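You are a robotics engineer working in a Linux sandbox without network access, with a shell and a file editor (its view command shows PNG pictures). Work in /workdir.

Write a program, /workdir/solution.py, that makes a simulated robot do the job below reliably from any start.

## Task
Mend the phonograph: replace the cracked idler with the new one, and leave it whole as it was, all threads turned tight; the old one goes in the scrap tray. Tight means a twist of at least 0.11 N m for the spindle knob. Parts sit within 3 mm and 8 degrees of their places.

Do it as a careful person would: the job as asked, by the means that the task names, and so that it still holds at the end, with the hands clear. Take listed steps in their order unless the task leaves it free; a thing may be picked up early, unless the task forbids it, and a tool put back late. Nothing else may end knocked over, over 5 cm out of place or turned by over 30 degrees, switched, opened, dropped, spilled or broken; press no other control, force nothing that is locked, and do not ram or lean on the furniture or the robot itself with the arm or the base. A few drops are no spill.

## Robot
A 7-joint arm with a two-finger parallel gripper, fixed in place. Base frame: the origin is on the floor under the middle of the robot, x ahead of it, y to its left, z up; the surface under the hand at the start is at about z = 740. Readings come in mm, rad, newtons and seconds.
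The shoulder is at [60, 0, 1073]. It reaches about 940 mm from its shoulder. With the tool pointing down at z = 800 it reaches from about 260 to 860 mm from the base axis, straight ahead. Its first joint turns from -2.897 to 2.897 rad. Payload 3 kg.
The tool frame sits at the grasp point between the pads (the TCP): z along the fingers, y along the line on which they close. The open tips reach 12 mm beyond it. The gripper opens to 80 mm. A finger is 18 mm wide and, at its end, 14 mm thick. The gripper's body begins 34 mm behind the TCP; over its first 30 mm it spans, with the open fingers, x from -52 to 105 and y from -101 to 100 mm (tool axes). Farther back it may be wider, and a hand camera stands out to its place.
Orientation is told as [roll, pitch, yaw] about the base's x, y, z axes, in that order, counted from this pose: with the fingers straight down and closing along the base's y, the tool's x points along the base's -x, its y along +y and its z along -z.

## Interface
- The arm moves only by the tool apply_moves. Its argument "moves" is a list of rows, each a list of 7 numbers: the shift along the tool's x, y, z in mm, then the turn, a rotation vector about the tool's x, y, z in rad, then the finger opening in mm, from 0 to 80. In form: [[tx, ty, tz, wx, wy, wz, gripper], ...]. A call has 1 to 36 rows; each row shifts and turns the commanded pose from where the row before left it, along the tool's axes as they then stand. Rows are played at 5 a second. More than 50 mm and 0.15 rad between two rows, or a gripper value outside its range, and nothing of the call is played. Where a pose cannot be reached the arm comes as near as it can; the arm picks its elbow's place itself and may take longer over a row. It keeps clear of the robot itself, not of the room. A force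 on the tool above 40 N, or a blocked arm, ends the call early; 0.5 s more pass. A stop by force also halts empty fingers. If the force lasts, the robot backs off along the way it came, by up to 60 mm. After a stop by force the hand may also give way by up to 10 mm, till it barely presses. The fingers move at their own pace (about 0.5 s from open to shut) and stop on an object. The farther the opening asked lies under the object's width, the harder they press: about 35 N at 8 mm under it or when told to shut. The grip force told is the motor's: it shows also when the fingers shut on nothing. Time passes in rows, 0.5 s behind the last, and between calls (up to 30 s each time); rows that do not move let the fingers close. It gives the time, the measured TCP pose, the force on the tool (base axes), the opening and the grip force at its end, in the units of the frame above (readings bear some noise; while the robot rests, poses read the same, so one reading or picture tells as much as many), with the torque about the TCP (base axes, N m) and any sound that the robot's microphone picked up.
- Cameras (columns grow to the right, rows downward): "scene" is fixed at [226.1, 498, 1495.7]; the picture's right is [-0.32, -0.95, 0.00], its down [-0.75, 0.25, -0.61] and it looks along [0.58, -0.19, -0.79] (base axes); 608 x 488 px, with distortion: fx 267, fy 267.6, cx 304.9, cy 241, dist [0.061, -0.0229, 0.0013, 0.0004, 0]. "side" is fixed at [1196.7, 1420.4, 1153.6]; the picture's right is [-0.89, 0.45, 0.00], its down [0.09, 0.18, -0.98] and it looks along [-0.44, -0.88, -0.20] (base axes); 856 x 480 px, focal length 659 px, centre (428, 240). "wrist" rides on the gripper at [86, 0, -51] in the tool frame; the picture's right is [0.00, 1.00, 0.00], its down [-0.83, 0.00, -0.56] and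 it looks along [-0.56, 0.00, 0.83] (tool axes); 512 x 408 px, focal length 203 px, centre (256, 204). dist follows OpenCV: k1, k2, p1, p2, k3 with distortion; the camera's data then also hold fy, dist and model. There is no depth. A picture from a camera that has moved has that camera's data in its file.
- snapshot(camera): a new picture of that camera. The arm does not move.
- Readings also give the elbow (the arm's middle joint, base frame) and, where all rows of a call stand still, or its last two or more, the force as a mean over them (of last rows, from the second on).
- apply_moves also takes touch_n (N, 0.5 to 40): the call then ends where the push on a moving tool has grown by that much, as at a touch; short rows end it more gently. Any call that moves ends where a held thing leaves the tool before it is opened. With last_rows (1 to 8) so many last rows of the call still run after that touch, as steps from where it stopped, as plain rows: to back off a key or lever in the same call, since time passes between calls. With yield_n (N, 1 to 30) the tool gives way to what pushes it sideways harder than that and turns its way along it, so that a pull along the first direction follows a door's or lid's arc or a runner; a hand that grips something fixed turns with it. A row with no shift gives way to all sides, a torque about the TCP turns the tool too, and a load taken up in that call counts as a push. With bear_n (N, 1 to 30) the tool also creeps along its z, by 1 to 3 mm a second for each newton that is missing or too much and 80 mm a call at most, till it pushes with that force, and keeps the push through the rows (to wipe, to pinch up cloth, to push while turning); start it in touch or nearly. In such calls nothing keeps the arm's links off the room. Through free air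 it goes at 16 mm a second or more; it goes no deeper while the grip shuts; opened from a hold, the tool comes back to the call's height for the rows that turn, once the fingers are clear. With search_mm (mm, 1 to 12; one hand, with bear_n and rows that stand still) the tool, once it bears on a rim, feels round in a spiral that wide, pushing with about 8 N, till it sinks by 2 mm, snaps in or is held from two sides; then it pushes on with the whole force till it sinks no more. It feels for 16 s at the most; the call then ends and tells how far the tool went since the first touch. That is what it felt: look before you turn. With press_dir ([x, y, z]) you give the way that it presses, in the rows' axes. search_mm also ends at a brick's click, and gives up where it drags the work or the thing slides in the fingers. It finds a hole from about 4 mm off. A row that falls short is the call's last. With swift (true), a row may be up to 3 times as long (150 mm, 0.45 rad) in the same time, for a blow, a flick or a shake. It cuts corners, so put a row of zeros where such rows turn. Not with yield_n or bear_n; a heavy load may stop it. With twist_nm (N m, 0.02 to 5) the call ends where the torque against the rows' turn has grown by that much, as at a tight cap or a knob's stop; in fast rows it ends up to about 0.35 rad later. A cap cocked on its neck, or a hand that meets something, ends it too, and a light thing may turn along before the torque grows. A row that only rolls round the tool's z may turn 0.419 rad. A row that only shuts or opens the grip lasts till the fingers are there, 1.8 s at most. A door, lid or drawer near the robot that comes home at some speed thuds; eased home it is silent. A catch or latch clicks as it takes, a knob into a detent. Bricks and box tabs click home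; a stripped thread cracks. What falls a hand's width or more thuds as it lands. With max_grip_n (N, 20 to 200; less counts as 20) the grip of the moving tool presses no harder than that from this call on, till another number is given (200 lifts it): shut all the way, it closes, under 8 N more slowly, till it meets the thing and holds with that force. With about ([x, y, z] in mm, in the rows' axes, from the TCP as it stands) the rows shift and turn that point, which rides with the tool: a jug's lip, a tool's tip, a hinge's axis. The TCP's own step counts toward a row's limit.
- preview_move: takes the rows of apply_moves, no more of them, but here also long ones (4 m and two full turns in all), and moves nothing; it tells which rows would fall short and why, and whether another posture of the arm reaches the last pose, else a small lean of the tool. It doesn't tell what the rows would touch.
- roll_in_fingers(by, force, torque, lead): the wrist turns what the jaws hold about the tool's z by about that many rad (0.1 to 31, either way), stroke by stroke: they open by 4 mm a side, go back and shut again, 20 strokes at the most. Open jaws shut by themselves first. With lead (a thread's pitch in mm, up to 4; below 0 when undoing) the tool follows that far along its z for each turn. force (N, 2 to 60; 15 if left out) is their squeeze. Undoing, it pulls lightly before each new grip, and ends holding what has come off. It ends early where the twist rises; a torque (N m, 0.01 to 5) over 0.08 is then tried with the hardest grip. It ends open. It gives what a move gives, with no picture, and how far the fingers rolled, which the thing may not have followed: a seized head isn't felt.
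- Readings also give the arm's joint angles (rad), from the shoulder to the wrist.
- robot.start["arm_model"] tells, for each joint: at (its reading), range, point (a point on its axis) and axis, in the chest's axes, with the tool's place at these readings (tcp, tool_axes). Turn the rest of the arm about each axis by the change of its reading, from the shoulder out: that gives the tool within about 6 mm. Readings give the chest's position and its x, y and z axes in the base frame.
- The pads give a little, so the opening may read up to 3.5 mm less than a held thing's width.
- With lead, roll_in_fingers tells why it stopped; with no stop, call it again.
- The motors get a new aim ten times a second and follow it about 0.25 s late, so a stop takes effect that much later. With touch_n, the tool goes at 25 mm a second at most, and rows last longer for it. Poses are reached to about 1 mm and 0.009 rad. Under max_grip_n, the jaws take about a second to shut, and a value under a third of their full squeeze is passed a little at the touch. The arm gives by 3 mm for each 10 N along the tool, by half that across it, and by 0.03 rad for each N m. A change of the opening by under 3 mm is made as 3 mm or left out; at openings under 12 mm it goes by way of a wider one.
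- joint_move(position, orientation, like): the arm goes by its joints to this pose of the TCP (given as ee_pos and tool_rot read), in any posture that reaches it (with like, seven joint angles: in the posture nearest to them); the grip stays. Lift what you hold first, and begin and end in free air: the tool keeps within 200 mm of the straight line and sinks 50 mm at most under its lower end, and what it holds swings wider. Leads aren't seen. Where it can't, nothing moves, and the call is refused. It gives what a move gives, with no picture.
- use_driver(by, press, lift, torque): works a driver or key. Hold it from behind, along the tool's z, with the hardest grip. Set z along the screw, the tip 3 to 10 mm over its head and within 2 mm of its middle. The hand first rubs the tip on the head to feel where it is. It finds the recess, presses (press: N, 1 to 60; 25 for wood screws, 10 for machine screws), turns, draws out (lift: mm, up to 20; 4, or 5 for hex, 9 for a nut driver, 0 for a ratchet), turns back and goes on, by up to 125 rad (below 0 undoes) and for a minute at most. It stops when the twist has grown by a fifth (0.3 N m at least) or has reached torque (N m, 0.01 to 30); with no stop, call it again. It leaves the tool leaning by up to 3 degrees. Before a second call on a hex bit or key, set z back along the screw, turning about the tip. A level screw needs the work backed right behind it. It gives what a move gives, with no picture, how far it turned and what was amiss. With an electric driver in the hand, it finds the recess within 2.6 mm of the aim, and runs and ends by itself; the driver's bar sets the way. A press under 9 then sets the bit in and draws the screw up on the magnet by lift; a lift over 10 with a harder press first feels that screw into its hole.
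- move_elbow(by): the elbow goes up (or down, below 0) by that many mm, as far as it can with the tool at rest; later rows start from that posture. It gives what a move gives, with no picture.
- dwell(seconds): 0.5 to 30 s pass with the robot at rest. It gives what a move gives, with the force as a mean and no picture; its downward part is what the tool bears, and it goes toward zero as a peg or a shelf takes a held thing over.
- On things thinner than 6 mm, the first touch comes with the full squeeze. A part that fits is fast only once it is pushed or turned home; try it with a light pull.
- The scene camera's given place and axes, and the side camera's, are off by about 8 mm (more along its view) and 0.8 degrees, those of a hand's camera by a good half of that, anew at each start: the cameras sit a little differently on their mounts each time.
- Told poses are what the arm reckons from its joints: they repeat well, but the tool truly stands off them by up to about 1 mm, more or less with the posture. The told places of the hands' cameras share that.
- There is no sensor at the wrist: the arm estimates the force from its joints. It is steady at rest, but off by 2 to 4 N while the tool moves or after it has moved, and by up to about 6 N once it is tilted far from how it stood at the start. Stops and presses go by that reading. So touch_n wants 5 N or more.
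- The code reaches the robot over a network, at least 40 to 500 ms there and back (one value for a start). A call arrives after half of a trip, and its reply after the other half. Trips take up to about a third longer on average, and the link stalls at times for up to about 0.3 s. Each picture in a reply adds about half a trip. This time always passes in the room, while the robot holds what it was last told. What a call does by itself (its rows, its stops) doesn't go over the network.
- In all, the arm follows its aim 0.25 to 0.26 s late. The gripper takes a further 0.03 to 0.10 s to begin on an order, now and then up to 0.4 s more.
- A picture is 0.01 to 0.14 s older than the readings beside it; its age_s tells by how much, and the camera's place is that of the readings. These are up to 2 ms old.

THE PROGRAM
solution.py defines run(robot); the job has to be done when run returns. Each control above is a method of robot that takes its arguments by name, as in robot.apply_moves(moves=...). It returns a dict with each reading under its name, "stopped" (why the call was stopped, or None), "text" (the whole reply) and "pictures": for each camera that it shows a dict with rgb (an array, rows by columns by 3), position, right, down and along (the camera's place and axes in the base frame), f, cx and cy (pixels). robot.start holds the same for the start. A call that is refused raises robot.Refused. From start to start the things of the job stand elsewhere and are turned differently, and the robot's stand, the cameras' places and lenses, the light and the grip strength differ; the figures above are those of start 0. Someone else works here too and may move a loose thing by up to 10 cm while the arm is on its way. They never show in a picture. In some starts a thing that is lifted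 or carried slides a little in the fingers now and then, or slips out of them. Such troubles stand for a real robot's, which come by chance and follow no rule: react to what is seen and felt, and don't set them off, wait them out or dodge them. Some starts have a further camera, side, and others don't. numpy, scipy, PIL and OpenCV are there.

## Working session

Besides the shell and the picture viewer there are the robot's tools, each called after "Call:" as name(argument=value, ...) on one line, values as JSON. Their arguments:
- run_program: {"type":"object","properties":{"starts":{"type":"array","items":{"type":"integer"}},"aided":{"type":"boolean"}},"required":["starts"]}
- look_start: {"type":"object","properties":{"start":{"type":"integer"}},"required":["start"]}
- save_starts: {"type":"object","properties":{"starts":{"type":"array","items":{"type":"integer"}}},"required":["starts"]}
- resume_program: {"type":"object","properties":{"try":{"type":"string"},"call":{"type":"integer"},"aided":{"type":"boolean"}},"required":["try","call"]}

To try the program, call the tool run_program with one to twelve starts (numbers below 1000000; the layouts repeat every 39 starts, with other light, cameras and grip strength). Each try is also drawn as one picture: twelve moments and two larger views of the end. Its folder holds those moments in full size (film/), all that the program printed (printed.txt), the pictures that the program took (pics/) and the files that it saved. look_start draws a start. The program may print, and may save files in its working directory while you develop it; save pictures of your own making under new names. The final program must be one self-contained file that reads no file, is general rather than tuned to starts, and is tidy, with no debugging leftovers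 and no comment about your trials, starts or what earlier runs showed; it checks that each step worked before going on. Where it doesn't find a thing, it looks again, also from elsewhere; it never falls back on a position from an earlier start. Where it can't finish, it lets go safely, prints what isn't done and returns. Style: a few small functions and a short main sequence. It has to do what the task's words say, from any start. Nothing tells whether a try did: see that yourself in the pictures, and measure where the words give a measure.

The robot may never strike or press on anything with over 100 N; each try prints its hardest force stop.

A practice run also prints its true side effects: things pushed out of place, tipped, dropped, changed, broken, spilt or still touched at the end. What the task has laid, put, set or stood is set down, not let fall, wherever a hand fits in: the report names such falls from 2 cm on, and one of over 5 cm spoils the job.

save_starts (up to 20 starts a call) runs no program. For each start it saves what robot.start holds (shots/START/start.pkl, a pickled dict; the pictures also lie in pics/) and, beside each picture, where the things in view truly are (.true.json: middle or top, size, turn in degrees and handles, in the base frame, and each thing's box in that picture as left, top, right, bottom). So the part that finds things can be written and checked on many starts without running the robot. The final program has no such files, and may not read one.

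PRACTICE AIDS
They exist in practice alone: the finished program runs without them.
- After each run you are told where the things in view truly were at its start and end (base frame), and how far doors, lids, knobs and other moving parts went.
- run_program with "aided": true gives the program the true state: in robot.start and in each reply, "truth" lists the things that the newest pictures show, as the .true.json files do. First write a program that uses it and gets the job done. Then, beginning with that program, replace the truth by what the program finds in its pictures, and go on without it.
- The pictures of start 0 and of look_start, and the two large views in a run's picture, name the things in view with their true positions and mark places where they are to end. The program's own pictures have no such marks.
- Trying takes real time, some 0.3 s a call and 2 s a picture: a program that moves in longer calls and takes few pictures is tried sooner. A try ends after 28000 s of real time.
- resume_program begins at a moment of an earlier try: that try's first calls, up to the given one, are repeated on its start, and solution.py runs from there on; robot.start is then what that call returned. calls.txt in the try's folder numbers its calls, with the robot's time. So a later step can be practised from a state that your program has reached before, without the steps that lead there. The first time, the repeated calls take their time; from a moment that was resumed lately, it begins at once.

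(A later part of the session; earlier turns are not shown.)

```bash
cd /workdir && cat src/e_bench*
```

```text
def find_case_yaw(view, origin):
    """The turn about the spindle at which the light deck best fits inside its darker border."""
    inner, outer = (Box(CASE_MIDDLE, 0.0, CASE_HALF - CASE_BORDER + grow) for grow in (-4, 4))

    def contrast(yaw):
        turn = Rotation.from_euler("z", yaw)
        lights = [view.read("light", origin + turn.apply(box.outline())) for box in (inner, outer)]
        return np.nanmean(lights[0]) - np.nanmean(lights[1])

    return max(np.arange(-np.pi, np.pi, 0.008), key=contrast)


def find_board(view, case):
    """The board that the case stands on, and the points within it where something else shows."""
    points = grid(case.middle + BOARD * UP, 500, 5)
    colours = np.stack([view.read(cue, points) for cue in ("red", "warm", "light")], 1)
    outside = -case.depth(points)
    colours -= np.nanmedian(colours[(outside > 15) & (outside < 90)], axis=0)
    bare = ((colours > [-0.04, -0.07, -0.8]) & (colours < [0.04, 0.07, 0.4])).all(1)
    side = int(np.sqrt(len(points)))
    mask = cv2.morphologyEx((bare | (outside < 30)).reshape(side, side).astype(np.uint8), cv2.MORPH_OPEN, np.ones((5, 5)))
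    labels = cv2.connectedComponents(mask)[1].ravel()
    board = Box.around(points[bare & (outside > 60) & (labels == labels[len(points) // 2])], points[0, 2])
    return board, points[~bare & (outside > 30) & (board.depth(points) > 15)]


def find_tray(view, board):
    """The rim of the red tray, if it shows whole."""
    rim = board.middle[2] - BOARD + TRAY_RIM
    blobs = cv2.findContours((view.cues["red"] > 0.35).astype(np.uint8), cv2.RETR_EXTERNAL, cv2.CHAIN_APPROX_SIMPLE)[0]
    for blob in sorted(blobs, key=cv2.contourArea, reverse=True)[:5]:
        hulls = [view.on_plane(cv2.convexHull(blob)[:, 0], z)[:, :2].astype(np.float32) for z in (rim, board.middle[2])]
        area, shared = cv2.intersectConvexConvex(*hulls)
        tray = Box.around(shared[:, 0], rim) if area > 0 else None
        if tray and abs(np.sort(tray.half) - TRAY_HALF).max() < 7 and board.depth(tray.middle) > -150:
            return tray
    return None


# ---------------------------------------------------------------- the bench

class Bench:
    """Where things are, as far as they have been seen, and where the hand fits among them."""

    def __init__(self, view, platter):
        origin = platter - PLATTER.seat
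        yaw = find_case_yaw(view, origin)
        turn = Rotation.from_euler("z", yaw)
        self.case = Box(origin + turn.apply(CASE_MIDDLE), yaw, CASE_HALF)
        self.fittings = np.concatenate([origin + turn.apply(FITTINGS), self.case.outline()])
        self.board, self.clutter = find_board(view, self.case)
        self.tray = None
        self.places = {part: origin + turn.apply(part.seat) for part in (KNOB, PLATTER, CAP, OLD_IDLER)}
        self.seats = {**self.places, NEW_IDLER: self.places[OLD_IDLER]}
        self.near_edge = self.board.outline()[:, 0].min()       # the leaflet stands on this side

    def mounted(self, part):
        place, seat = self.places.get(part), self.seats[part]
        return place is not None and apart(place, seat) < 4 and place[2] > seat[2] - 1

    def obstacles(self, but=None):
        """Points on the tops of all things."""
        tops = [circle(*top) + place for part, place in self.places.items() if part is not but for top in part.tops]
        return np.concatenate([self.fittings, *tops] + ([self.tray.outline()] if self.tray else []))

    def resting_places(self, part, middle, reach):
        """The places round a middle where a part could lie: on any flat thing, or on its shaft."""
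        points = grid(middle, reach, part.rims[0].margin * 2 / 3)
        heights = np.where(self.board.depth(points) > 0, BOARD, TABLE)
        heights[self.case.depth(points) > 0] = 0.0
        if self.tray:
            heights[self.tray.depth(points) > 0] = TRAY_FLOOR
        points[:, 2] = self.case.middle[2] + heights
        if part is not PLATTER and PLATTER in self.places:
            points[apart(points, self.places[PLATTER]) < PLATTER.radius, 2] = self.places[PLATTER][2] + PLATTER.tops[0][1]
        on_shaft = np.linspace(0, THREAD * UP, 4) + self.seats[part] if part is KNOB else grid(self.seats[part], 3, 1.5)
        return np.concatenate([on_shaft, points[apart(points, self.seats[part]) > part.radius + 2]])

    def free_spot(self, part):
        """A clear spot near a part's seat: on the deck for the small inner parts, else on the board."""
        floor = self.board if part in (KNOB, PLATTER) else self.case
        spots = grid(floor.middle, floor.half.max(), 5)
        spots = spots[(floor.depth(spots) > 40) & ((self.case.depth(spots) > 0) == (floor is self.case))]
        gaps = KDTree(np.concatenate([self.obstacles(but=part), self.clutter])[:, :2]).query(spots[:, :2])[0]
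        faults = [2 * (max(part.radius + 22, 62) - gaps), part.radius + 10 - floor.depth(spots),
                  apart(spots, SHOULDER) - 750, self.near_edge + 110 - spots[:, 0]]
        cost = apart(spots, self.seats[part]) + 5 * np.maximum(faults, 0).sum(0)
        if gaps[cost.argmin()] < part.radius + 10:
            raise Trouble(f"there is no room to put the {part.name} down")
        return spots[cost.argmin()]

    def passing_height(self, start, goal, held, lean):
        """The height at which the hand and its load pass over everything between two places."""
        obstacles = self.obstacles()
        gaps = KDTree(line([start, goal])[:, :2]).query(obstacles[:, :2])[0]
        below, wide = (TIPS + held.hold, max(70, held.radius + 15)) if held else (TIPS, 70)
        under_fingers, under_body = (obstacles[gaps < reach, 2].max(initial=self.board.middle[2]) for reach in (wide, 125))
        return max(under_fingers + below + 10 * lean, under_body - 32 + 35 * lean) + 12

    def best_yaw(self, part, place, lean, shunned=()):
        """The cost, TCP and yaw of the best way to hold a part at a place with this lean."""
        obstacles = self.obstacles(but=part)
        distances = apart(obstacles, place)
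        obstacles = obstacles[(distances > part.radius) & (distances < 160) & (obstacles[:, 2] > place[2] + 1)]
        usual = bearing(self.seats[PLATTER])
        options = []
        for yaw in np.unique(np.clip(usual + np.arange(-3, 5, 0.1), *(bearing(place) + np.array(YAW_SPAN)))):
            axes = tool_axes([0, lean, yaw])
            tcp = place + (part.hold + 3) * UP - axes[:, 2] * (TIPS + (9 * np.sin(lean) - 3) / np.cos(lean))
            wrist, camera = wrist_of(tcp, axes), tcp + 105 * axes[:, 0]
            faults = [9 - hand_clearance(tcp, axes, part.width + SPARE, obstacles),
                      0.4 * (np.linalg.norm(wrist - SHOULDER) - EASY_REACH),
                      0.2 * (self.near_edge - min(wrist[0], camera[0]))]
            cost = (np.maximum(faults, 0) ** 2).sum() + 4 * (lean > 0) + 10 * lean + abs(yaw - usual)
            options.append((cost + sum(30 for other in shunned if abs(yaw - other) < 0.25), tcp, yaw))
        return min(options, key=lambda option: option[0])

    def hand_pose(self, part, place, leans, shunned, for_seat=False):
        """The best TCP, yaw and lean for a part at a place; for_seat wants a lean that also suits its seat."""
        options = []
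        for lean in leans:
            cost, tcp, yaw = self.best_yaw(part, place, lean, shunned)
            options.append((cost + (self.best_yaw(part, self.seats[part], lean)[0] if for_seat else 0), tcp, yaw, lean))
        return min(options, key=lambda option: option[0])[1:]
```

```bash
cd /workdir && cat src/f_job*; cat src/dbg*; cat build.sh lg.sh
```

```text
# ---------------------------------------------------------------- looking and handling

class Hands:
    """Finds, takes and puts down parts."""

    def __init__(self, robot):
        self.arm = Arm(robot)
        self.mount = np.zeros(6)
        self.bench = None
        self.bad_yaws = []

    def look(self):
        arm = self.arm
        picture = arm.robot.snapshot(camera="wrist")["pictures"]["wrist"]
        return View(picture, arm.position, tool_axes(arm.reply["tool_rot"]), arm.width, self.mount)

    def lookouts(self, first):
        """Views from above a place, and then from all over the board."""
        bench = self.bench
        places = [first] + sorted((bench.board.middle + [0, y, 0] for y in (-260, 0, 260)), key=lambda p: apart(p, first))
        for place in places:
            place = SHOULDER + (place - SHOULDER) * min(1.0, 760 / apart(place, SHOULDER))
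            place[0] = max(place[0], bench.near_edge + 110)
            for turn in (0.0, np.pi):
                self.travel(at_height(place, bench.case.middle[2] + 130), bearing(place) + turn)
                yield self.look()

    def spot(self, part, view, reach):
        """Note where a view shows a part. False if it does not."""
        bench = self.bench
        place = view.find(part, bench.resting_places(part, view.tcp, reach))
        if place is not None:
            bench.places[part] = place
        return place is not None

    def seek(self, part, first):
        self.bench.places.pop(part, None)
        if not any(self.spot(part, view, 230) for view in self.lookouts(first)):
            raise Trouble(f"the {part.name} is not to be seen")

    def spot_tray(self, view):
        tray = find_tray(view, self.bench.board)
        self.bench.tray = tray or self.bench.tray
        return tray is not None

    def seek_tray(self, first):
        if not any(self.spot_tray(view) for view in self.lookouts(first)):
            raise Trouble("the scrap tray is not to be seen")

    def pass_over(self, goal, yaw, lean=0.0, opening=None):
        """Go over everything to above a goal."""
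        arm = self.arm
        height = max(goal[2], self.bench.passing_height(arm.aim, goal, arm.held, max(lean, arm.lean)))
        arm.rise(height, step=10 if arm.held else None)
        turned = abs(yaw - arm.angles[2]) > 1.0
        arm.move(at_height(goal, height), yaw, lean, opening)
        if turned:
            arm.raise_elbow()

    def travel(self, goal, yaw, lean=0.0, opening=None):
        self.pass_over(goal, yaw, lean, opening)
        if self.lower(goal[2]) > 3:
            self.bad_yaws.append(yaw)
            raise Trouble("something is in the hand's way")

    def lower(self, z, beyond=0.0, step=5.0):
        """Down to height z or a little beyond, by feel where anything is near. Returns how far above z it ends."""
        arm = self.arm
        free = max(z - beyond, self.bench.passing_height(arm.aim, arm.aim, arm.held, arm.lean))
        if arm.aim[2] > free + 5:
            arm.move(at_height(arm.aim, free))
        if arm.aim[2] > z - beyond + 0.5 and arm.feel(z - beyond, step=step) and arm.aim[2] > z + 3:
            arm.feel(z - beyond, step=step)     # the force reading is rough: an early touch is tried twice
        return arm.position[2] - z

    def touch_top(self, top):
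        """The height of a thing's top, felt with the shut fingers."""
        self.arm.move(top + (TIPS + 10) * UP, opening=0)
        if not self.arm.feel(top[2] + TIPS - 15, step=2.5):
            raise Trouble("nothing was felt where the knob should be")
        height = self.arm.position[2] - TIPS
        self.arm.rise(height + TIPS + 10)
        return height

    def take(self, part):
        """Find a part and grip it. The look is repeated close up, since it may have been moved."""
        arm, bench = self.arm, self.bench
        if part not in bench.places:
            self.seek(part, arm.position)
        for _ in range(5):
            place = bench.places[part]
            tcp, yaw, lean = bench.hand_pose(part, place, LEANS, self.bad_yaws, for_seat=True)
            self.travel(tcp + 30 * UP, yaw, lean, part.width + SPARE)
            if not self.spot(part, self.look(), 120):
                self.seek(part, place)
            elif np.linalg.norm(bench.places[part] - place) < 5:
                break
        else:
            raise Trouble(f"the {part.name} keeps moving")
        tcp += bench.places[part] - place
        arm.move(at_height(tcp, arm.aim[2]))
        if self.lower(tcp[2]) > 2.5:
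            self.bad_yaws.append(yaw)
            raise Trouble(f"the fingers did not get round the {part.name}")
        arm.grip(0)
        if abs(arm.width - part.width) > 3:
            raise Trouble(f"the fingers did not close on the {part.name}")

    def lift(self, part):
        """Lift the gripped part clear of what it was on."""
        clear = 10 + (part.shaft if self.bench.mounted(part) else 0)
        self.arm.held = part
        del self.bench.places[part]
        self.arm.move(self.arm.aim + 6 * UP, step=3)
        self.arm.move(self.arm.aim + (clear - 6) * UP, step=10)

    def release(self, place):
        part, self.arm.held = self.arm.held, None
        self.bench.places[part] = place
        self.arm.grip(part.width + SPARE)

    def set_down(self, place, leans):
        """Stand the held part on a flat place and let go."""
        arm = self.arm
        tcp, yaw, lean = self.bench.hand_pose(arm.held, place, leans, self.bad_yaws)
        self.pass_over(tcp, yaw, lean)
        if not -6 < self.lower(tcp[2], beyond=9) < 12:
            self.bad_yaws.append(yaw)
            self.bench.clutter = np.append(self.bench.clutter, [place], axis=0)
            raise Trouble(f"the {arm.held.name} did not come to stand")
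        self.release(place)

    def park(self, part):
        self.set_down(self.bench.free_spot(part), [self.arm.lean])

    def slip_on(self, part):
        """Bring the held part over its shaft and let it down as far as it goes lightly."""
        arm, bench = self.arm, self.bench
        tcp, yaw, lean = bench.hand_pose(part, bench.seats[part], [arm.lean], self.bad_yaws)
        self.travel(tcp + (part.shaft + 10) * UP, yaw, lean)
        first = self.lower(tcp[2], beyond=6, step=3)
        if first > part.slack:
            arm.press(10, rows=3, search_mm=4)
            if self.lower(tcp[2], beyond=6, step=3) > min(part.slack + 4, first - 2.5):
                raise Trouble(f"the {part.name} does not go on its shaft")

    def confirm(self, part, place, within):
        """Back off and see that a part lies at a place."""
        self.arm.rise(self.arm.aim[2] + 35)
        if not self.spot(part, self.look(), 60):
            self.seek(part, place)
        if np.linalg.norm(self.bench.places[part] - place) > within:
            raise Trouble(f"the {part.name} is not in its place")

    def let_go(self):
        """Put down whatever is held and get the hand clear."""
        arm = self.arm
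        for _ in range(3):
            with suppress(Trouble):
                if arm.held:
                    self.park(arm.held)
        arm.held = None
        with suppress(Trouble):
            if arm.opening < arm.width - 1:
                arm.grip(min(80.0, arm.width + SPARE))
            arm.rise(self.bench.case.middle[2] + 130 if self.bench else LOOKOUT_HEIGHT)


# ---------------------------------------------------------------- the steps

def find_platter(hands):
    """A view of the whole table, and the rough place of the platter in it."""
    hands.arm.rise(LOOKOUT_HEIGHT)
    for x, y in LOOKOUTS:
        hands.arm.move([x, y, LOOKOUT_HEIGHT], 0.0, opening=80)
        view = hands.look()
        place = view.find(PLATTER, grid([x + 30, y, TABLE_TOP - TABLE + PLATTER.seat[2]], 320, 4))
        if place is not None:
            return view, place
    raise Trouble("the phonograph is not to be seen")


def survey(hands):
    """Find the phonograph, true the camera on its platter, and find the tray and the new idler."""
    arm = hands.arm
    overview, platter = find_platter(hands)
    arm.move(platter + 180 * UP, bearing(platter) + 1.5)
    views = [overview, hands.look()]
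    arm.move(platter + 95 * UP)
    for turn in (3.1, 1.4, -0.3, -1.9):
        arm.roll(bearing(platter) + turn - arm.angles[2])
        views.append(hands.look())
    platter = calibrate(views, platter)[1]
    knob_top = platter + (KNOB.seat[2] + KNOB.height - PLATTER.seat[2]) * UP
    platter[2] += hands.touch_top(knob_top) - knob_top[2]
    hands.mount, platter = calibrate(views, platter)
    bench = hands.bench = Bench(overview, platter)
    beside = bench.case.middle + [0, 230, 0]
    if not hands.spot_tray(overview):
        hands.seek_tray(beside)
    if not hands.spot(NEW_IDLER, overview, 400):
        hands.seek(NEW_IDLER, beside)


def turn_knob(hands, z, way, opening=0.0, **options):
    """One stroke of the wrist from grip height z, following the thread; way 1 undoes, -1 does up."""
    arm, axis = hands.arm, hands.bench.seats[KNOB]
    start, end = (bearing(axis) + np.array(YAW_SPAN))[::way]
    arm.grip(KNOB.width + SPARE)
    arm.follow(0.3)
    arm.roll(start - arm.angles[2], rise=z - arm.aim[2])
    arm.move(at_height(axis, z))
    arm.grip(opening)
    arm.roll(end - start, rise=way * STROKE_RISE, **options)


def unscrew(hands):
    """Turn the knob until a light pull lifts it."""
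    arm, seat = hands.arm, hands.bench.seats[KNOB]
    low, top = seat[2] + KNOB.hold + TIPS, seat + KNOB.height * UP
    hands.pass_over(top + (TIPS + 20) * UP, bearing(seat) + YAW_SPAN[0])
    undone = max(0.0, hands.touch_top(top + THREAD * UP) - top[2])
    for z in low + np.arange(undone, THREAD + 4, STROKE_RISE):
        turn_knob(hands, z, 1)
        if z > low + THREAD - 1.5 * STROKE_RISE and not arm.feel(z + 7, step=1.5):
            return
    raise Trouble("the knob does not come off its thread")


def take_off(hands, part):
    if part is KNOB and hands.bench.mounted(KNOB):
        unscrew(hands)
    else:
        hands.take(part)
    if part is OLD_IDLER and hands.bench.mounted(OLD_IDLER):
        for other in (NEW_IDLER, CAP):
            hands.bench.seats[other] = at_height(hands.bench.places[part], hands.bench.seats[other][2])
    hands.lift(part)


def put_aside(hands, part):
    take_off(hands, part)
    hands.park(part)


def scrap(hands, part):
    bench = hands.bench
    take_off(hands, part)
    hands.pass_over(*bench.hand_pose(part, tray_floor(bench), LEANS, hands.bad_yaws))
    if not hands.spot_tray(hands.look()):
        hands.seek_tray(bench.tray.middle)
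    hands.set_down(tray_floor(bench), LEANS)
    hands.confirm(part, tray_floor(bench), within=40)


def tray_floor(bench):
    return bench.tray.middle + (TRAY_FLOOR - TRAY_RIM) * UP


def put_on(hands, part):
    seat = hands.bench.seats[part]
    take_off(hands, part)
    hands.slip_on(part)
    hands.release(seat)
    hands.confirm(part, seat, within=3)


def press_on(hands, part):
    """Put the cap on its post and press until it snaps home."""
    arm, seat = hands.arm, hands.bench.seats[part]
    take_off(hands, part)
    hands.slip_on(part)
    snapped = arm.press(22)
    hands.release(seat)
    if not snapped:
        hands.confirm(part, seat, within=4)
        hands.touch_top(seat + part.height * UP)
        arm.feel(seat[2] + TIPS, step=2.5)
        arm.press(30)
        arm.rise(arm.aim[2] + 8)
        arm.grip(part.width + SPARE)
    hands.confirm(part, seat, within=2.5)


def screw_on(hands, part):
    """Start the knob on its thread, run it down with a light grip, and turn it tight."""
    arm, seat = hands.arm, hands.bench.seats[part]
    low = seat[2] + part.hold + TIPS
    take_off(hands, part)
    if arm.lean:
        raise Trouble("the knob has to be taken with the hand upright")
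    hands.slip_on(part)
    arm.roll(bearing(seat) + YAW_SPAN[0] - arm.angles[2], bear_n=5)
    hands.release(seat)
    turn_knob(hands, low + THREAD, -1, bear_n=5)
    for z in np.arange(low + THREAD - STROKE_RISE, low + STROKE_RISE / 2, -STROKE_RISE):
        turn_knob(hands, z, -1, opening=part.width - 2)
    arm.grip(part.width + SPARE)
    arm.roll(2.7)
    arm.move(at_height(seat, low + 0.5))
    tight = any(arm.tighten(6.0, TIGHT, PITCH) for _ in range(4))
    arm.rise(low + 25)
    top = seat + part.height * UP
    if abs(hands.touch_top(top) - top[2]) > 1.5 or not tight:
        raise Trouble("the knob is not screwed down tight")


def persist(hands, step, *parts):
    """Do a step; where it goes wrong, get clear and begin it anew."""
    hands.bad_yaws.clear()
    for tries_left in reversed(range(TRIES)):
        try:
            return step(hands, *parts)
        except (Trouble, hands.arm.robot.Refused) as trouble:
            print(f"{trouble}; " + ("trying again" if tries_left else "giving up"))
            hands.let_go()
    raise Trouble


def run(robot):
    hands = Hands(robot)
    steps = [("find the phonograph, the tray and the new idler", survey),
             ("unscrew the knob", put_aside, KNOB),
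             ("lift off the platter", put_aside, PLATTER),
             ("pull off the cap", put_aside, CAP),
             ("put the cracked idler in the scrap tray", scrap, OLD_IDLER),
             ("fit the new idler", put_on, NEW_IDLER),
             ("press the cap home", press_on, CAP),
             ("put the platter back", put_on, PLATTER),
             ("screw the knob on tight", screw_on, KNOB)]
    for index, (_, *step) in enumerate(steps):
        try:
            persist(hands, *step)
        except Trouble:
            print("Not done: " + "; ".join(name for name, *_ in steps[index:]) + ".")
            return
    hands.let_go()
    print("The phonograph is mended.")
# ---- development logging (not part of the final program)
import pickle as _pk
class Logged:
    def __init__(s, robot):
        s.r=robot; s.start=robot.start; s.Refused=robot.Refused; s.n=0; s.last=robot.start; s.truth={}
        s.note(robot.start)
    def note(s,r):
        for t in r.get('truth') or []: s.truth[t['name']]=t
    def __getattr__(s,name):
        def call(**kw):
            import sys
            r=getattr(s.r,name)(**kw); s.n+=1; s.note(r)
            f=sys._getframe(1); st=[]
            while f and f.f_code.co_name!='run' and len(st)<7: st.append(f.f_code.co_name); f=f.f_back
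            tag='/'.join(x for x in st[::-1] if x not in('play',))
            if name=='snapshot':
                _pk.dump(dict(pic=r['pictures'][kw['camera']],ee=s.last['ee_pos'],rot=s.last['tool_rot'],w=s.last['grip_width'],truth=r.get('truth'),tag=tag),open('v%03d.pkl'%s.n,'wb'))
                print(s.n,tag,'snapshot'); return r
            s.last=l=r
            known=('clock','ee_pos','tool_rot','wrist_force','moment','grip_width','finger_force','joint a','elbow','joints allow','chest','mean force')
            o={k:v for k,v in kw.items() if k!='moves'}
            print(s.n,tag,o or '','t',l['clock'],'p',l['ee_pos'],'r',l['tool_rot'],'F',l.get('mean force',l['wrist_force']),'Mz',l['moment'][2],'w',l['grip_width'],l['finger_force'],'q',[round(l['joint angles'][i],2) for i in(2,6)],'el',int(l['elbow'][2]),[x.replace('the force on the tool changed by as much as was asked; the commanded pose now lies on the row\'s line, as far along as the tool got','TOUCH') for x in l['text'].split('\n') if not x.startswith(known)] or '')
            return r
        return call
#!/bin/bash
# build.sh [dev]
cd /workdir
cat src/a_head.py src/b_arm.py src/c_parts.py src/d_view.py src/e_bench.py src/f_job.py > solution.py
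if [ "$1" = dev ]; then cat src/dbg.py >> solution.py; printf '\n_run=run\ndef run(robot): _run(Logged(robot))\n' >> solution.py; fi
python -c "import ast;ast.parse(open('solution.py').read())"; wc -l solution.py
#!/bin/bash
# lg.sh dir from to : compact log
sed -n "${2:-1},${3:-999}p" runs/$1/printed.txt | sed -E "s/persist\///; s/'stops so far: [0-9]+',? ?//; s/ r \[[^,]*, ([^,]*), ([^]]*)\]/ l\1 y\2/; s/ Mz [^ ]*//; s/ q \[[^]]*\]//; s/\{'touch_n': 6.0\}//; s/stopped in row [0-9]+: //; s/, /,/g; s/\[\]//; s/ +/ /g; s/^([0-9]+) .*\/([^\/ ]*\/[^\/ ]*\/[^\/ ]*) /\1 \2 /" | cut -c1-${4:-200}
```

```bash
cd /workdir && ls runs | tail -12; ./lg.sh 018_start0 1 110 220 | cut -c1-230
```

```text
015_start0
016_start0
017_start17
017_start20
017_start24
017_start3
017_start32
017_start9
018_start0
018_start10
018_start20
018_start22
1 find_platter/rise/move t 0.8 p [402.4,113.6,1090.3] l-0.002 y0.003 F [-1.3,0.8,-1.3] w 80.0 0.0 el 1380 
2 survey/find_platter/move t 2.7 p [620.1,150.5,1089.2] l0.003 y0.005 F [-0.2,1.8,-0.8] w 80.0 0.1 el 1381 
3 survey/find_platter/look snapshot
4 survey/move t 6.8 p [621.8,244.9,974.4] l0.0 y1.913 F [-1.5,0.7,-0.5] w 80.0 0.0 el 1350 
5 survey/look snapshot
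6 survey/move t 8.2 p [622.1,245.2,888.8] l-0.002 y1.91 F [0.1,1.1,-0.3] w 80.0 0.1 el 1325 
7 survey/roll t 9.8 p [622.3,244.0,888.8] l-0.004 y-2.77 F [-0.5,0.4,-1.1] w 80.0 0.1 el 1320 
8 survey/look snapshot
9 survey/roll t 11.8 p [622.3,244.5,888.5] l-0.005 y1.806 F [0.5,1.2,-1.7] w 80.0 0.0 el 1325 
10 survey/look snapshot
11 survey/roll t 13.9 p [621.8,244.4,888.6] l0.0 y0.101 F [-0.6,1.2,0.3] w 80.0 0.0 el 1324 
12 survey/look snapshot
13 survey/roll t 15.9 p [622.2,244.5,888.9] l-0.001 y-1.501 F [-1.5,2.5,0.3] w 80.0 0.0 el 1321 
14 survey/look snapshot
15 survey/touch_top/move t 17.9 p [626.9,245.1,874.2] l0.002 y-1.492 F [-1.4,1.5,0.2] w 0.0 26.8 el 1313 
16 survey/touch_top/feel t 19.9 p [627.1,245.1,864.1] l0.0 y-1.492 F [-2.0,2.0,0.7] w 0.0 26.5 el 1308 ['TOUCH']
17 touch_top/rise/move t 20.8 p [626.9,244.8,873.4] l0.002 y-1.492 F [0.5,1.0,-0.9] w 0.0 27.2 el 1313 
18 pass_over/rise/move t 22.7 p [626.5,244.3,918.5] l0.0 y-1.492 F [0.2,2.4,-0.5] w 0.0 26.2 el 1331 
19 travel/pass_over/move t 26.6 p [624.2,509.5,918.8] l0.002 y0.739 F [0.5,1.8,-2.1] w 0.0 26.5 el 1220 
20 travel/pass_over/raise_elbow {'by': 100} t 27.6 p [624.0,509.4,919.0] l0.0 y0.733 F [0.9,1.8,-2.1] w 0.0 26.5 el 1220 ['out of reach,approached as far as the arm can: row 1']
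21 <genexpr>/lookouts/look snapshot
22 unscrew/pass_over/move t 33.8 p [626.6,244.7,884.1] l0.004 y-1.597 F [-0.9,1.3,0.1] w 0.0 26.5 el 1317 
23 unscrew/pass_over/raise_elbow {'by': 100} t 35.2 p [626.9,244.6,884.2] l0.003 y-1.594 F [1.1,2.4,-0.9] w 0.0 26.5 el 1321 ['out of reach,approached as far as the arm can: row 1']
24 unscrew/touch_top/move t 36.2 p [627.0,244.8,880.7] l0.003 y-1.594 F [1.4,1.0,-0.2] w 0.0 26.7 el 1321 
25 unscrew/touch_top/feel t 38.7 p [626.7,244.5,864.4] l0.003 y-1.594 F [-1.0,1.2,0.0] w 0.0 26.8 el 1314 ['TOUCH']
26 touch_top/rise/move t 39.8 p [626.8,244.8,874.3] l0.0 y-1.593 F [0.0,-0.4,-0.8] w 0.0 26.6 el 1317 
27 turn_knob/grip/stay t 41.0 p [626.7,244.9,874.4] l0.0 y-1.593 F [0.17,-0.47,0.34] w 37.1 0.2 el 1317 
28 unscrew/turn_knob/roll t 42.0 p [626.5,244.8,852.0] l0.0 y-1.593 F [-0.3,1.4,-0.9] w 37.1 0.0 el 1308 
29 unscrew/turn_knob/move t 43.0 p [626.5,244.8,851.9] l0.0 y-1.593 F [-0.3,1.1,-1.1] w 37.1 0.1 el 1308 
30 turn_knob/grip/stay t 44.2 p [627.4,244.9,851.7] l0.0 y-1.592 F [-1.11,2.25,-0.28] w 26.7 35.2 el 1308 
31 unscrew/turn_knob/roll t 47.7 p [627.9,245.2,854.2] l0.005 y-2.27 F [3.2,2.4,-0.7] w 26.7 35.0 el 1259 
32 turn_knob/grip/stay t 49.2 p [627.8,245.2,854.2] l0.007 y-2.265 F [-0.56,0.46,-1.52] w 36.7 0.1 el 1259 
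33 unscrew/turn_knob/roll t 52.8 p [627.7,243.8,852.9] l0.005 y-1.606 F [-1.3,-0.6,-1.1] w 36.7 0.1 el 1309 
34 unscrew/turn_knob/move t 53.7 p [627.5,244.1,852.8] l0.004 y-1.595 F [-0.9,-0.4,-1.2] w 36.7 0.0 el 1309 
35 turn_knob/grip/stay t 54.8 p [627.2,244.0,853.0] l-0.004 y-1.595 F [-1.36,-0.25,0.1] w 26.7 34.9 el 1308 
36 unscrew/turn_knob/roll t 58.3 p [627.7,244.4,854.8] l0.002 y-2.278 F [-1.0,1.3,1.2] w 26.7 35.0 el 1261 
37 turn_knob/grip/stay t 59.5 p [627.6,244.7,854.0] l0.002 y-2.279 F [-0.87,1.28,-0.58] w 36.7 0.0 el 1261 
38 unscrew/turn_knob/roll t 63.0 p [626.5,244.6,853.8] l-0.002 y-1.602 F [-1.9,1.6,1.5] w 36.7 0.1 el 1309 
39 unscrew/turn_knob/move t 63.9 p [627.2,244.4,854.0] l-0.002 y-1.595 F [-2.4,1.5,0.8] w 36.7 0.0 el 1309 
40 turn_knob/grip/stay t 65.0 p [627.1,244.4,854.1] l-0.002 y-1.595 F [-2.61,1.34,1.26] w 26.3 35.0 el 1309 
41 unscrew/turn_knob/roll t 68.5 p [627.5,244.6,856.2] l0.0 y-2.271 F [3.5,3.0,-3.1] w 26.3 34.9 el 1259 
42 turn_knob/grip/stay t 69.6 p [627.1,244.2,855.5] l0.0 y-2.28 F [0.91,1.18,-0.45] w 37.3 0.0 el 1259 
43 unscrew/turn_knob/roll t 73.2 p [627.8,243.8,855.8] l-0.002 y-1.602 F [-0.1,0.4,0.0] w 37.3 0.1 el 1310 
44 unscrew/turn_knob/move t 74.2 p [627.3,244.6,855.9] l-0.002 y-1.593 F [0.8,0.8,0.1] w 37.3 0.0 el 1310 
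45 turn_knob/grip/stay t 75.3 p [627.2,244.6,856.0] l-0.002 y-1.593 F [0.57,0.74,0.22] w 26.5 34.6 el 1310 
46 unscrew/turn_knob/roll t 78.9 p [627.6,244.9,858.1] l0.0 y-2.267 F [2.3,-0.4,-0.2] w 26.4 35.1 el 1263 
47 turn_knob/grip/stay t 80.0 p [626.9,245.2,857.2] l-0.004 y-2.274 F [-0.24,1.1,-1.06] w 37.4 0.0 el 1262 
48 unscrew/turn_knob/roll t 83.6 p [627.2,245.5,855.8] l0.0 y-1.594 F [0.0,0.2,-1.3] w 37.4 0.1 el 1310 
49 unscrew/turn_knob/move t 84.5 p [627.0,244.7,855.7] l0.0 y-1.588 F [-0.1,-0.1,-1.8] w 37.4 0.0 el 1310 
50 turn_knob/grip/stay t 85.6 p [627.2,244.7,855.7] l0.0 y-1.588 F [0.43,-0.03,-1.94] w 26.7 35.3 el 1310 
51 unscrew/turn_knob/roll t 89.2 p [627.9,245.0,857.9] l0.004 y-2.269 F [2.2,3.1,-0.4] w 26.7 34.8 el 1261 
52 turn_knob/grip/stay t 90.5 p [627.8,245.1,857.8] l0.004 y-2.266 F [-2.4,1.85,-0.03] w 36.7 0.1 el 1261 
53 unscrew/turn_knob/roll t 94.0 p [626.9,244.3,857.2] l0.004 y-1.6 F [-0.4,1.6,1.0] w 36.7 0.0 el 1311 
54 unscrew/turn_knob/move t 94.9 p [627.0,244.7,857.1] l0.002 y-1.593 F [-0.6,2.6,-0.3] w 36.7 0.1 el 1311 
55 turn_knob/grip/stay t 96.2 p [627.1,244.0,857.3] l-0.003 y-1.593 F [-0.39,2.65,-0.56] w 26.8 35.0 el 1309 
56 unscrew/turn_knob/roll t 99.7 p [627.3,244.4,859.3] l0.0 y-2.276 F [-1.9,2.2,0.7] w 26.7 35.0 el 1263 
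57 turn_knob/grip/stay t 100.8 p [627.1,244.6,858.2] l0.0 y-2.276 F [-1.21,1.59,-1.17] w 36.7 0.1 el 1263 
58 unscrew/turn_knob/roll t 104.4 p [627.3,243.7,858.7] l0.0 y-1.606 F [-0.7,1.8,-0.7] w 36.7 0.0 el 1311 
59 unscrew/turn_knob/move t 105.3 p [627.0,244.0,858.3] l0.0 y-1.595 F [-0.9,1.9,-1.2] w 36.7 0.1 el 1311 
60 turn_knob/grip/stay t 106.4 p [627.1,244.0,858.4] l0.0 y-1.597 F [-0.79,1.9,-1.37] w 26.8 34.6 el 1311 
61 unscrew/turn_knob/roll t 109.9 p [627.2,244.3,860.5] l0.0 y-2.274 F [1.5,1.8,-0.8] w 26.8 35.3 el 1265 
62 take_off/unscrew/feel t 111.4 p [627.1,244.4,865.1] l-0.002 y-2.278 F [-0.6,0.6,-1.1] w 26.8 35.1 el 1265 
63 take_off/lift/move t 112.6 p [627.0,244.6,871.5] l-0.002 y-2.278 F [-1.6,1.9,-0.7] w 26.8 34.7 el 1268 
64 take_off/lift/move t 113.7 p [627.1,244.2,884.8] l-0.002 y-2.278 F [-0.6,0.6,-0.3] w 26.8 34.9 el 1275 
65 set_down/pass_over/move t 118.7 p [660.2,79.1,875.1] l0.002 y1.014 F [0.2,4.3,-1.2] w 26.8 35.2 el 1317 
66 set_down/pass_over/raise_elbow {'by': 100} t 120.0 p [659.9,79.7,874.4] l0.003 y1.005 F [-0.7,2.5,0.2] w 26.8 35.1 el 1323 ['out of reach,approached as far as the arm can: row 1']
67 set_down/lower/move t 121.3 p [660.0,79.1,815.2] l0.003 y1.005 F [1.1,1.4,0.1] w 26.8 34.8 el 1295 
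68 set_down/lower/feel t 124.6 p [659.7,80.0,765.7] l0.003 y1.005 F [-1.3,0.5,0.8] w 26.8 35.1 el 1268 ['TOUCH']
69 release/grip/stay t 125.7 p [659.5,79.7,765.7] l0.003 y1.005 F [-0.89,0.8,0.56] w 36.8 0.1 el 1268 
70 pass_over/rise/move t 127.2 p [659.6,79.2,870.2] l0.002 y1.007 F [-1.4,2.8,-2.0] w 36.8 0.0 el 1321 
71 travel/pass_over/move t 128.9 p [628.1,244.8,869.9] l0.002 y0.401 F [-0.8,0.9,-2.1] w 47.8 0.0 el 1315 
72 travel/lower/feel t 129.8 p [627.3,245.1,867.5] l0.002 y0.407 F [0.1,1.4,1.1] w 47.8 0.2 el 1314 
73 take_off/take/look snapshot
74 take_off/take/move t 131.2 p [626.5,245.3,867.8] l0.002 y0.407 F [0.4,1.2,0.8] w 47.8 0.1 el 1314 
75 take/lower/feel t 133.3 p [626.8,245.0,838.1] l0.002 y0.407 F [-0.7,1.4,-1.5] w 47.8 0.1 el 1301 
76 take/grip/stay t 134.4 p [626.7,245.0,837.6] l0.0 y0.407 F [-0.59,1.02,-1.41] w 36.0 35.2 el 1301 
77 take_off/lift/move t 135.5 p [626.4,244.6,842.7] l0.002 y0.407 F [-0.2,2.4,-3.8] w 36.0 34.9 el 1304 
78 take_off/lift/move t 137.5 p [626.0,245.0,900.5] l0.002 y0.407 F [-0.9,1.5,-3.7] w 36.0 35.0 el 1327 
79 pass_over/rise/move t 138.4 p [626.4,245.0,902.7] l0.002 y0.407 F [-0.5,1.3,-3.8] w 36.0 34.4 el 1328 
80 set_down/pass_over/move t 141.3 p [583.7,-19.5,902.0] l0.002 y0.407 F [1.3,0.2,-3.9] w 36.0 35.2 el 1367 
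81 set_down/lower/move t 142.9 p [584.8,-20.2,805.7] l0.0 y0.409 F [0.3,0.9,-4.3] w 36.0 35.6 el 1328 
82 set_down/lower/feel t 144.6 p [584.3,-20.0,793.6] l0.002 y0.407 F [-0.7,2.0,-3.0] w 36.0 35.5 el 1322 ['TOUCH']
83 release/grip/stay t 145.7 p [584.3,-20.0,793.5] l-0.005 y0.407 F [-0.63,1.71,-0.21] w 48.0 0.0 el 1322 
84 pass_over/rise/move t 146.9 p [583.7,-20.4,870.0] l-0.004 y0.407 F [-0.3,0.1,-1.5] w 48.0 0.2 el 1357 
85 travel/pass_over/move t 149.2 p [665.1,290.4,870.7] l0.0 y0.405 F [-1.3,0.5,-1.0] w 24.1 0.0 el 1284 
86 travel/lower/feel t 150.9 p [664.7,290.5,846.1] l-0.004 y0.405 F [-0.9,1.4,0.2] w 24.1 0.0 el 1272 
87 take_off/take/look snapshot
88 take_off/take/move t 152.3 p [664.7,290.4,846.3] l-0.004 y0.405 F [-1.0,1.3,0.0] w 24.1 0.0 el 1272 
89 take/lower/feel t 154.4 p [664.9,289.8,816.2] l-0.003 y0.407 F [-0.8,0.3,-0.7] w 24.1 0.1 el 1258 
90 take/grip/stay t 155.5 p [665.2,289.3,816.1] l-0.003 y0.405 F [-0.21,-0.83,-0.48] w 13.7 35.4 el 1258 
91 take_off/lift/move t 156.7 p [665.1,289.3,816.2] l0.0 y0.405 F [3.4,-0.8,-11.5] w 13.7 35.4 el 1258 
92 take_off/lift/move t 157.8 p [664.8,290.3,826.4] l-0.002 y0.407 F [1.0,1.3,-2.4] w 13.7 35.3 el 1263 ['heard: pop']
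a pose is out of reach; trying again
93 pass_over/rise/move t 159.6 p [665.1,289.9,872.4] l-0.003 y0.405 F [-1.3,0.6,-0.5] w 13.7 34.6 el 1285 
94 set_down/pass_over/move t 161.1 p [679.0,205.7,871.4] l-0.001 y0.312 F [-0.6,1.1,-0.7] w 13.7 35.3 el 1297 
95 set_down/lower/feel t 165.1 p [679.0,204.8,802.6] l-0.003 y0.312 F [-1.8,1.5,1.1] w 13.7 34.9 el 1264 ['TOUCH']
96 release/grip/stay t 166.2 p [679.0,204.7,802.5] l-0.001 y0.312 F [-1.2,1.44,0.1] w 23.7 0.0 el 1264 
97 let_go/rise/move t 167.5 p [678.9,205.0,918.2] l-0.003 y0.312 F [-0.5,1.2,-1.0] w 23.7 0.1 el 1315 
98 travel/pass_over/move t 168.7 p [678.9,204.6,870.0] l0.0 y0.303 F [-0.9,1.4,1.3] w 23.7 0.1 el 1296 
99 travel/lower/feel t 171.0 p [678.8,204.7,831.3] l0.0 y0.303 F [-0.4,1.0,0.1] w 23.7 0.1 el 1278 
100 take_off/take/look snapshot
101 take_off/take/move t 172.4 p [680.4,205.5,831.7] l0.0 y0.303 F [-2.0,1.7,-1.1] w 23.7 0.2 el 1278 
102 take/lower/feel t 174.4 p [680.1,205.4,801.8] l0.0 y0.303 F [-0.2,1.8,-1.5] w 23.7 0.1 el 1262 
103 take/grip/stay t 175.5 p [680.0,205.4,801.4] l0.0 y0.303 F [-0.08,1.93,-1.24] w 13.8 34.7 el 1262 
104 take_off/lift/move t 176.6 p [679.9,205.3,807.4] l0.0 y0.303 F [-0.1,2.2,-1.0] w 13.8 35.1 el 1265 
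105 take_off/lift/move t 177.5 p [679.8,205.3,810.8] l0.0 y0.303 F [-1.2,0.2,-0.8] w 13.8 34.9 el 1266 
106 pass_over/rise/move t 179.5 p [679.4,205.0,870.1] l0.0 y0.303 F [0.5,0.0,-0.9] w 13.8 34.9 el 1296 
107 set_down/pass_over/move t 180.4 p [679.0,204.5,871.1] l0.0 y0.312 F [-0.8,1.4,-1.4] w 13.8 35.5 el 1296 
108 set_down/lower/feel t 184.5 p [679.5,204.6,801.0] l0.0 y0.312 F [-1.6,0.5,0.3] w 13.8 34.7 el 1263 ['TOUCH']
109 release/grip/stay t 185.4 p [679.5,204.6,801.0] l0.0 y0.312 F [-1.02,0.75,-0.29] w 23.8 0.1 el 1263 
```

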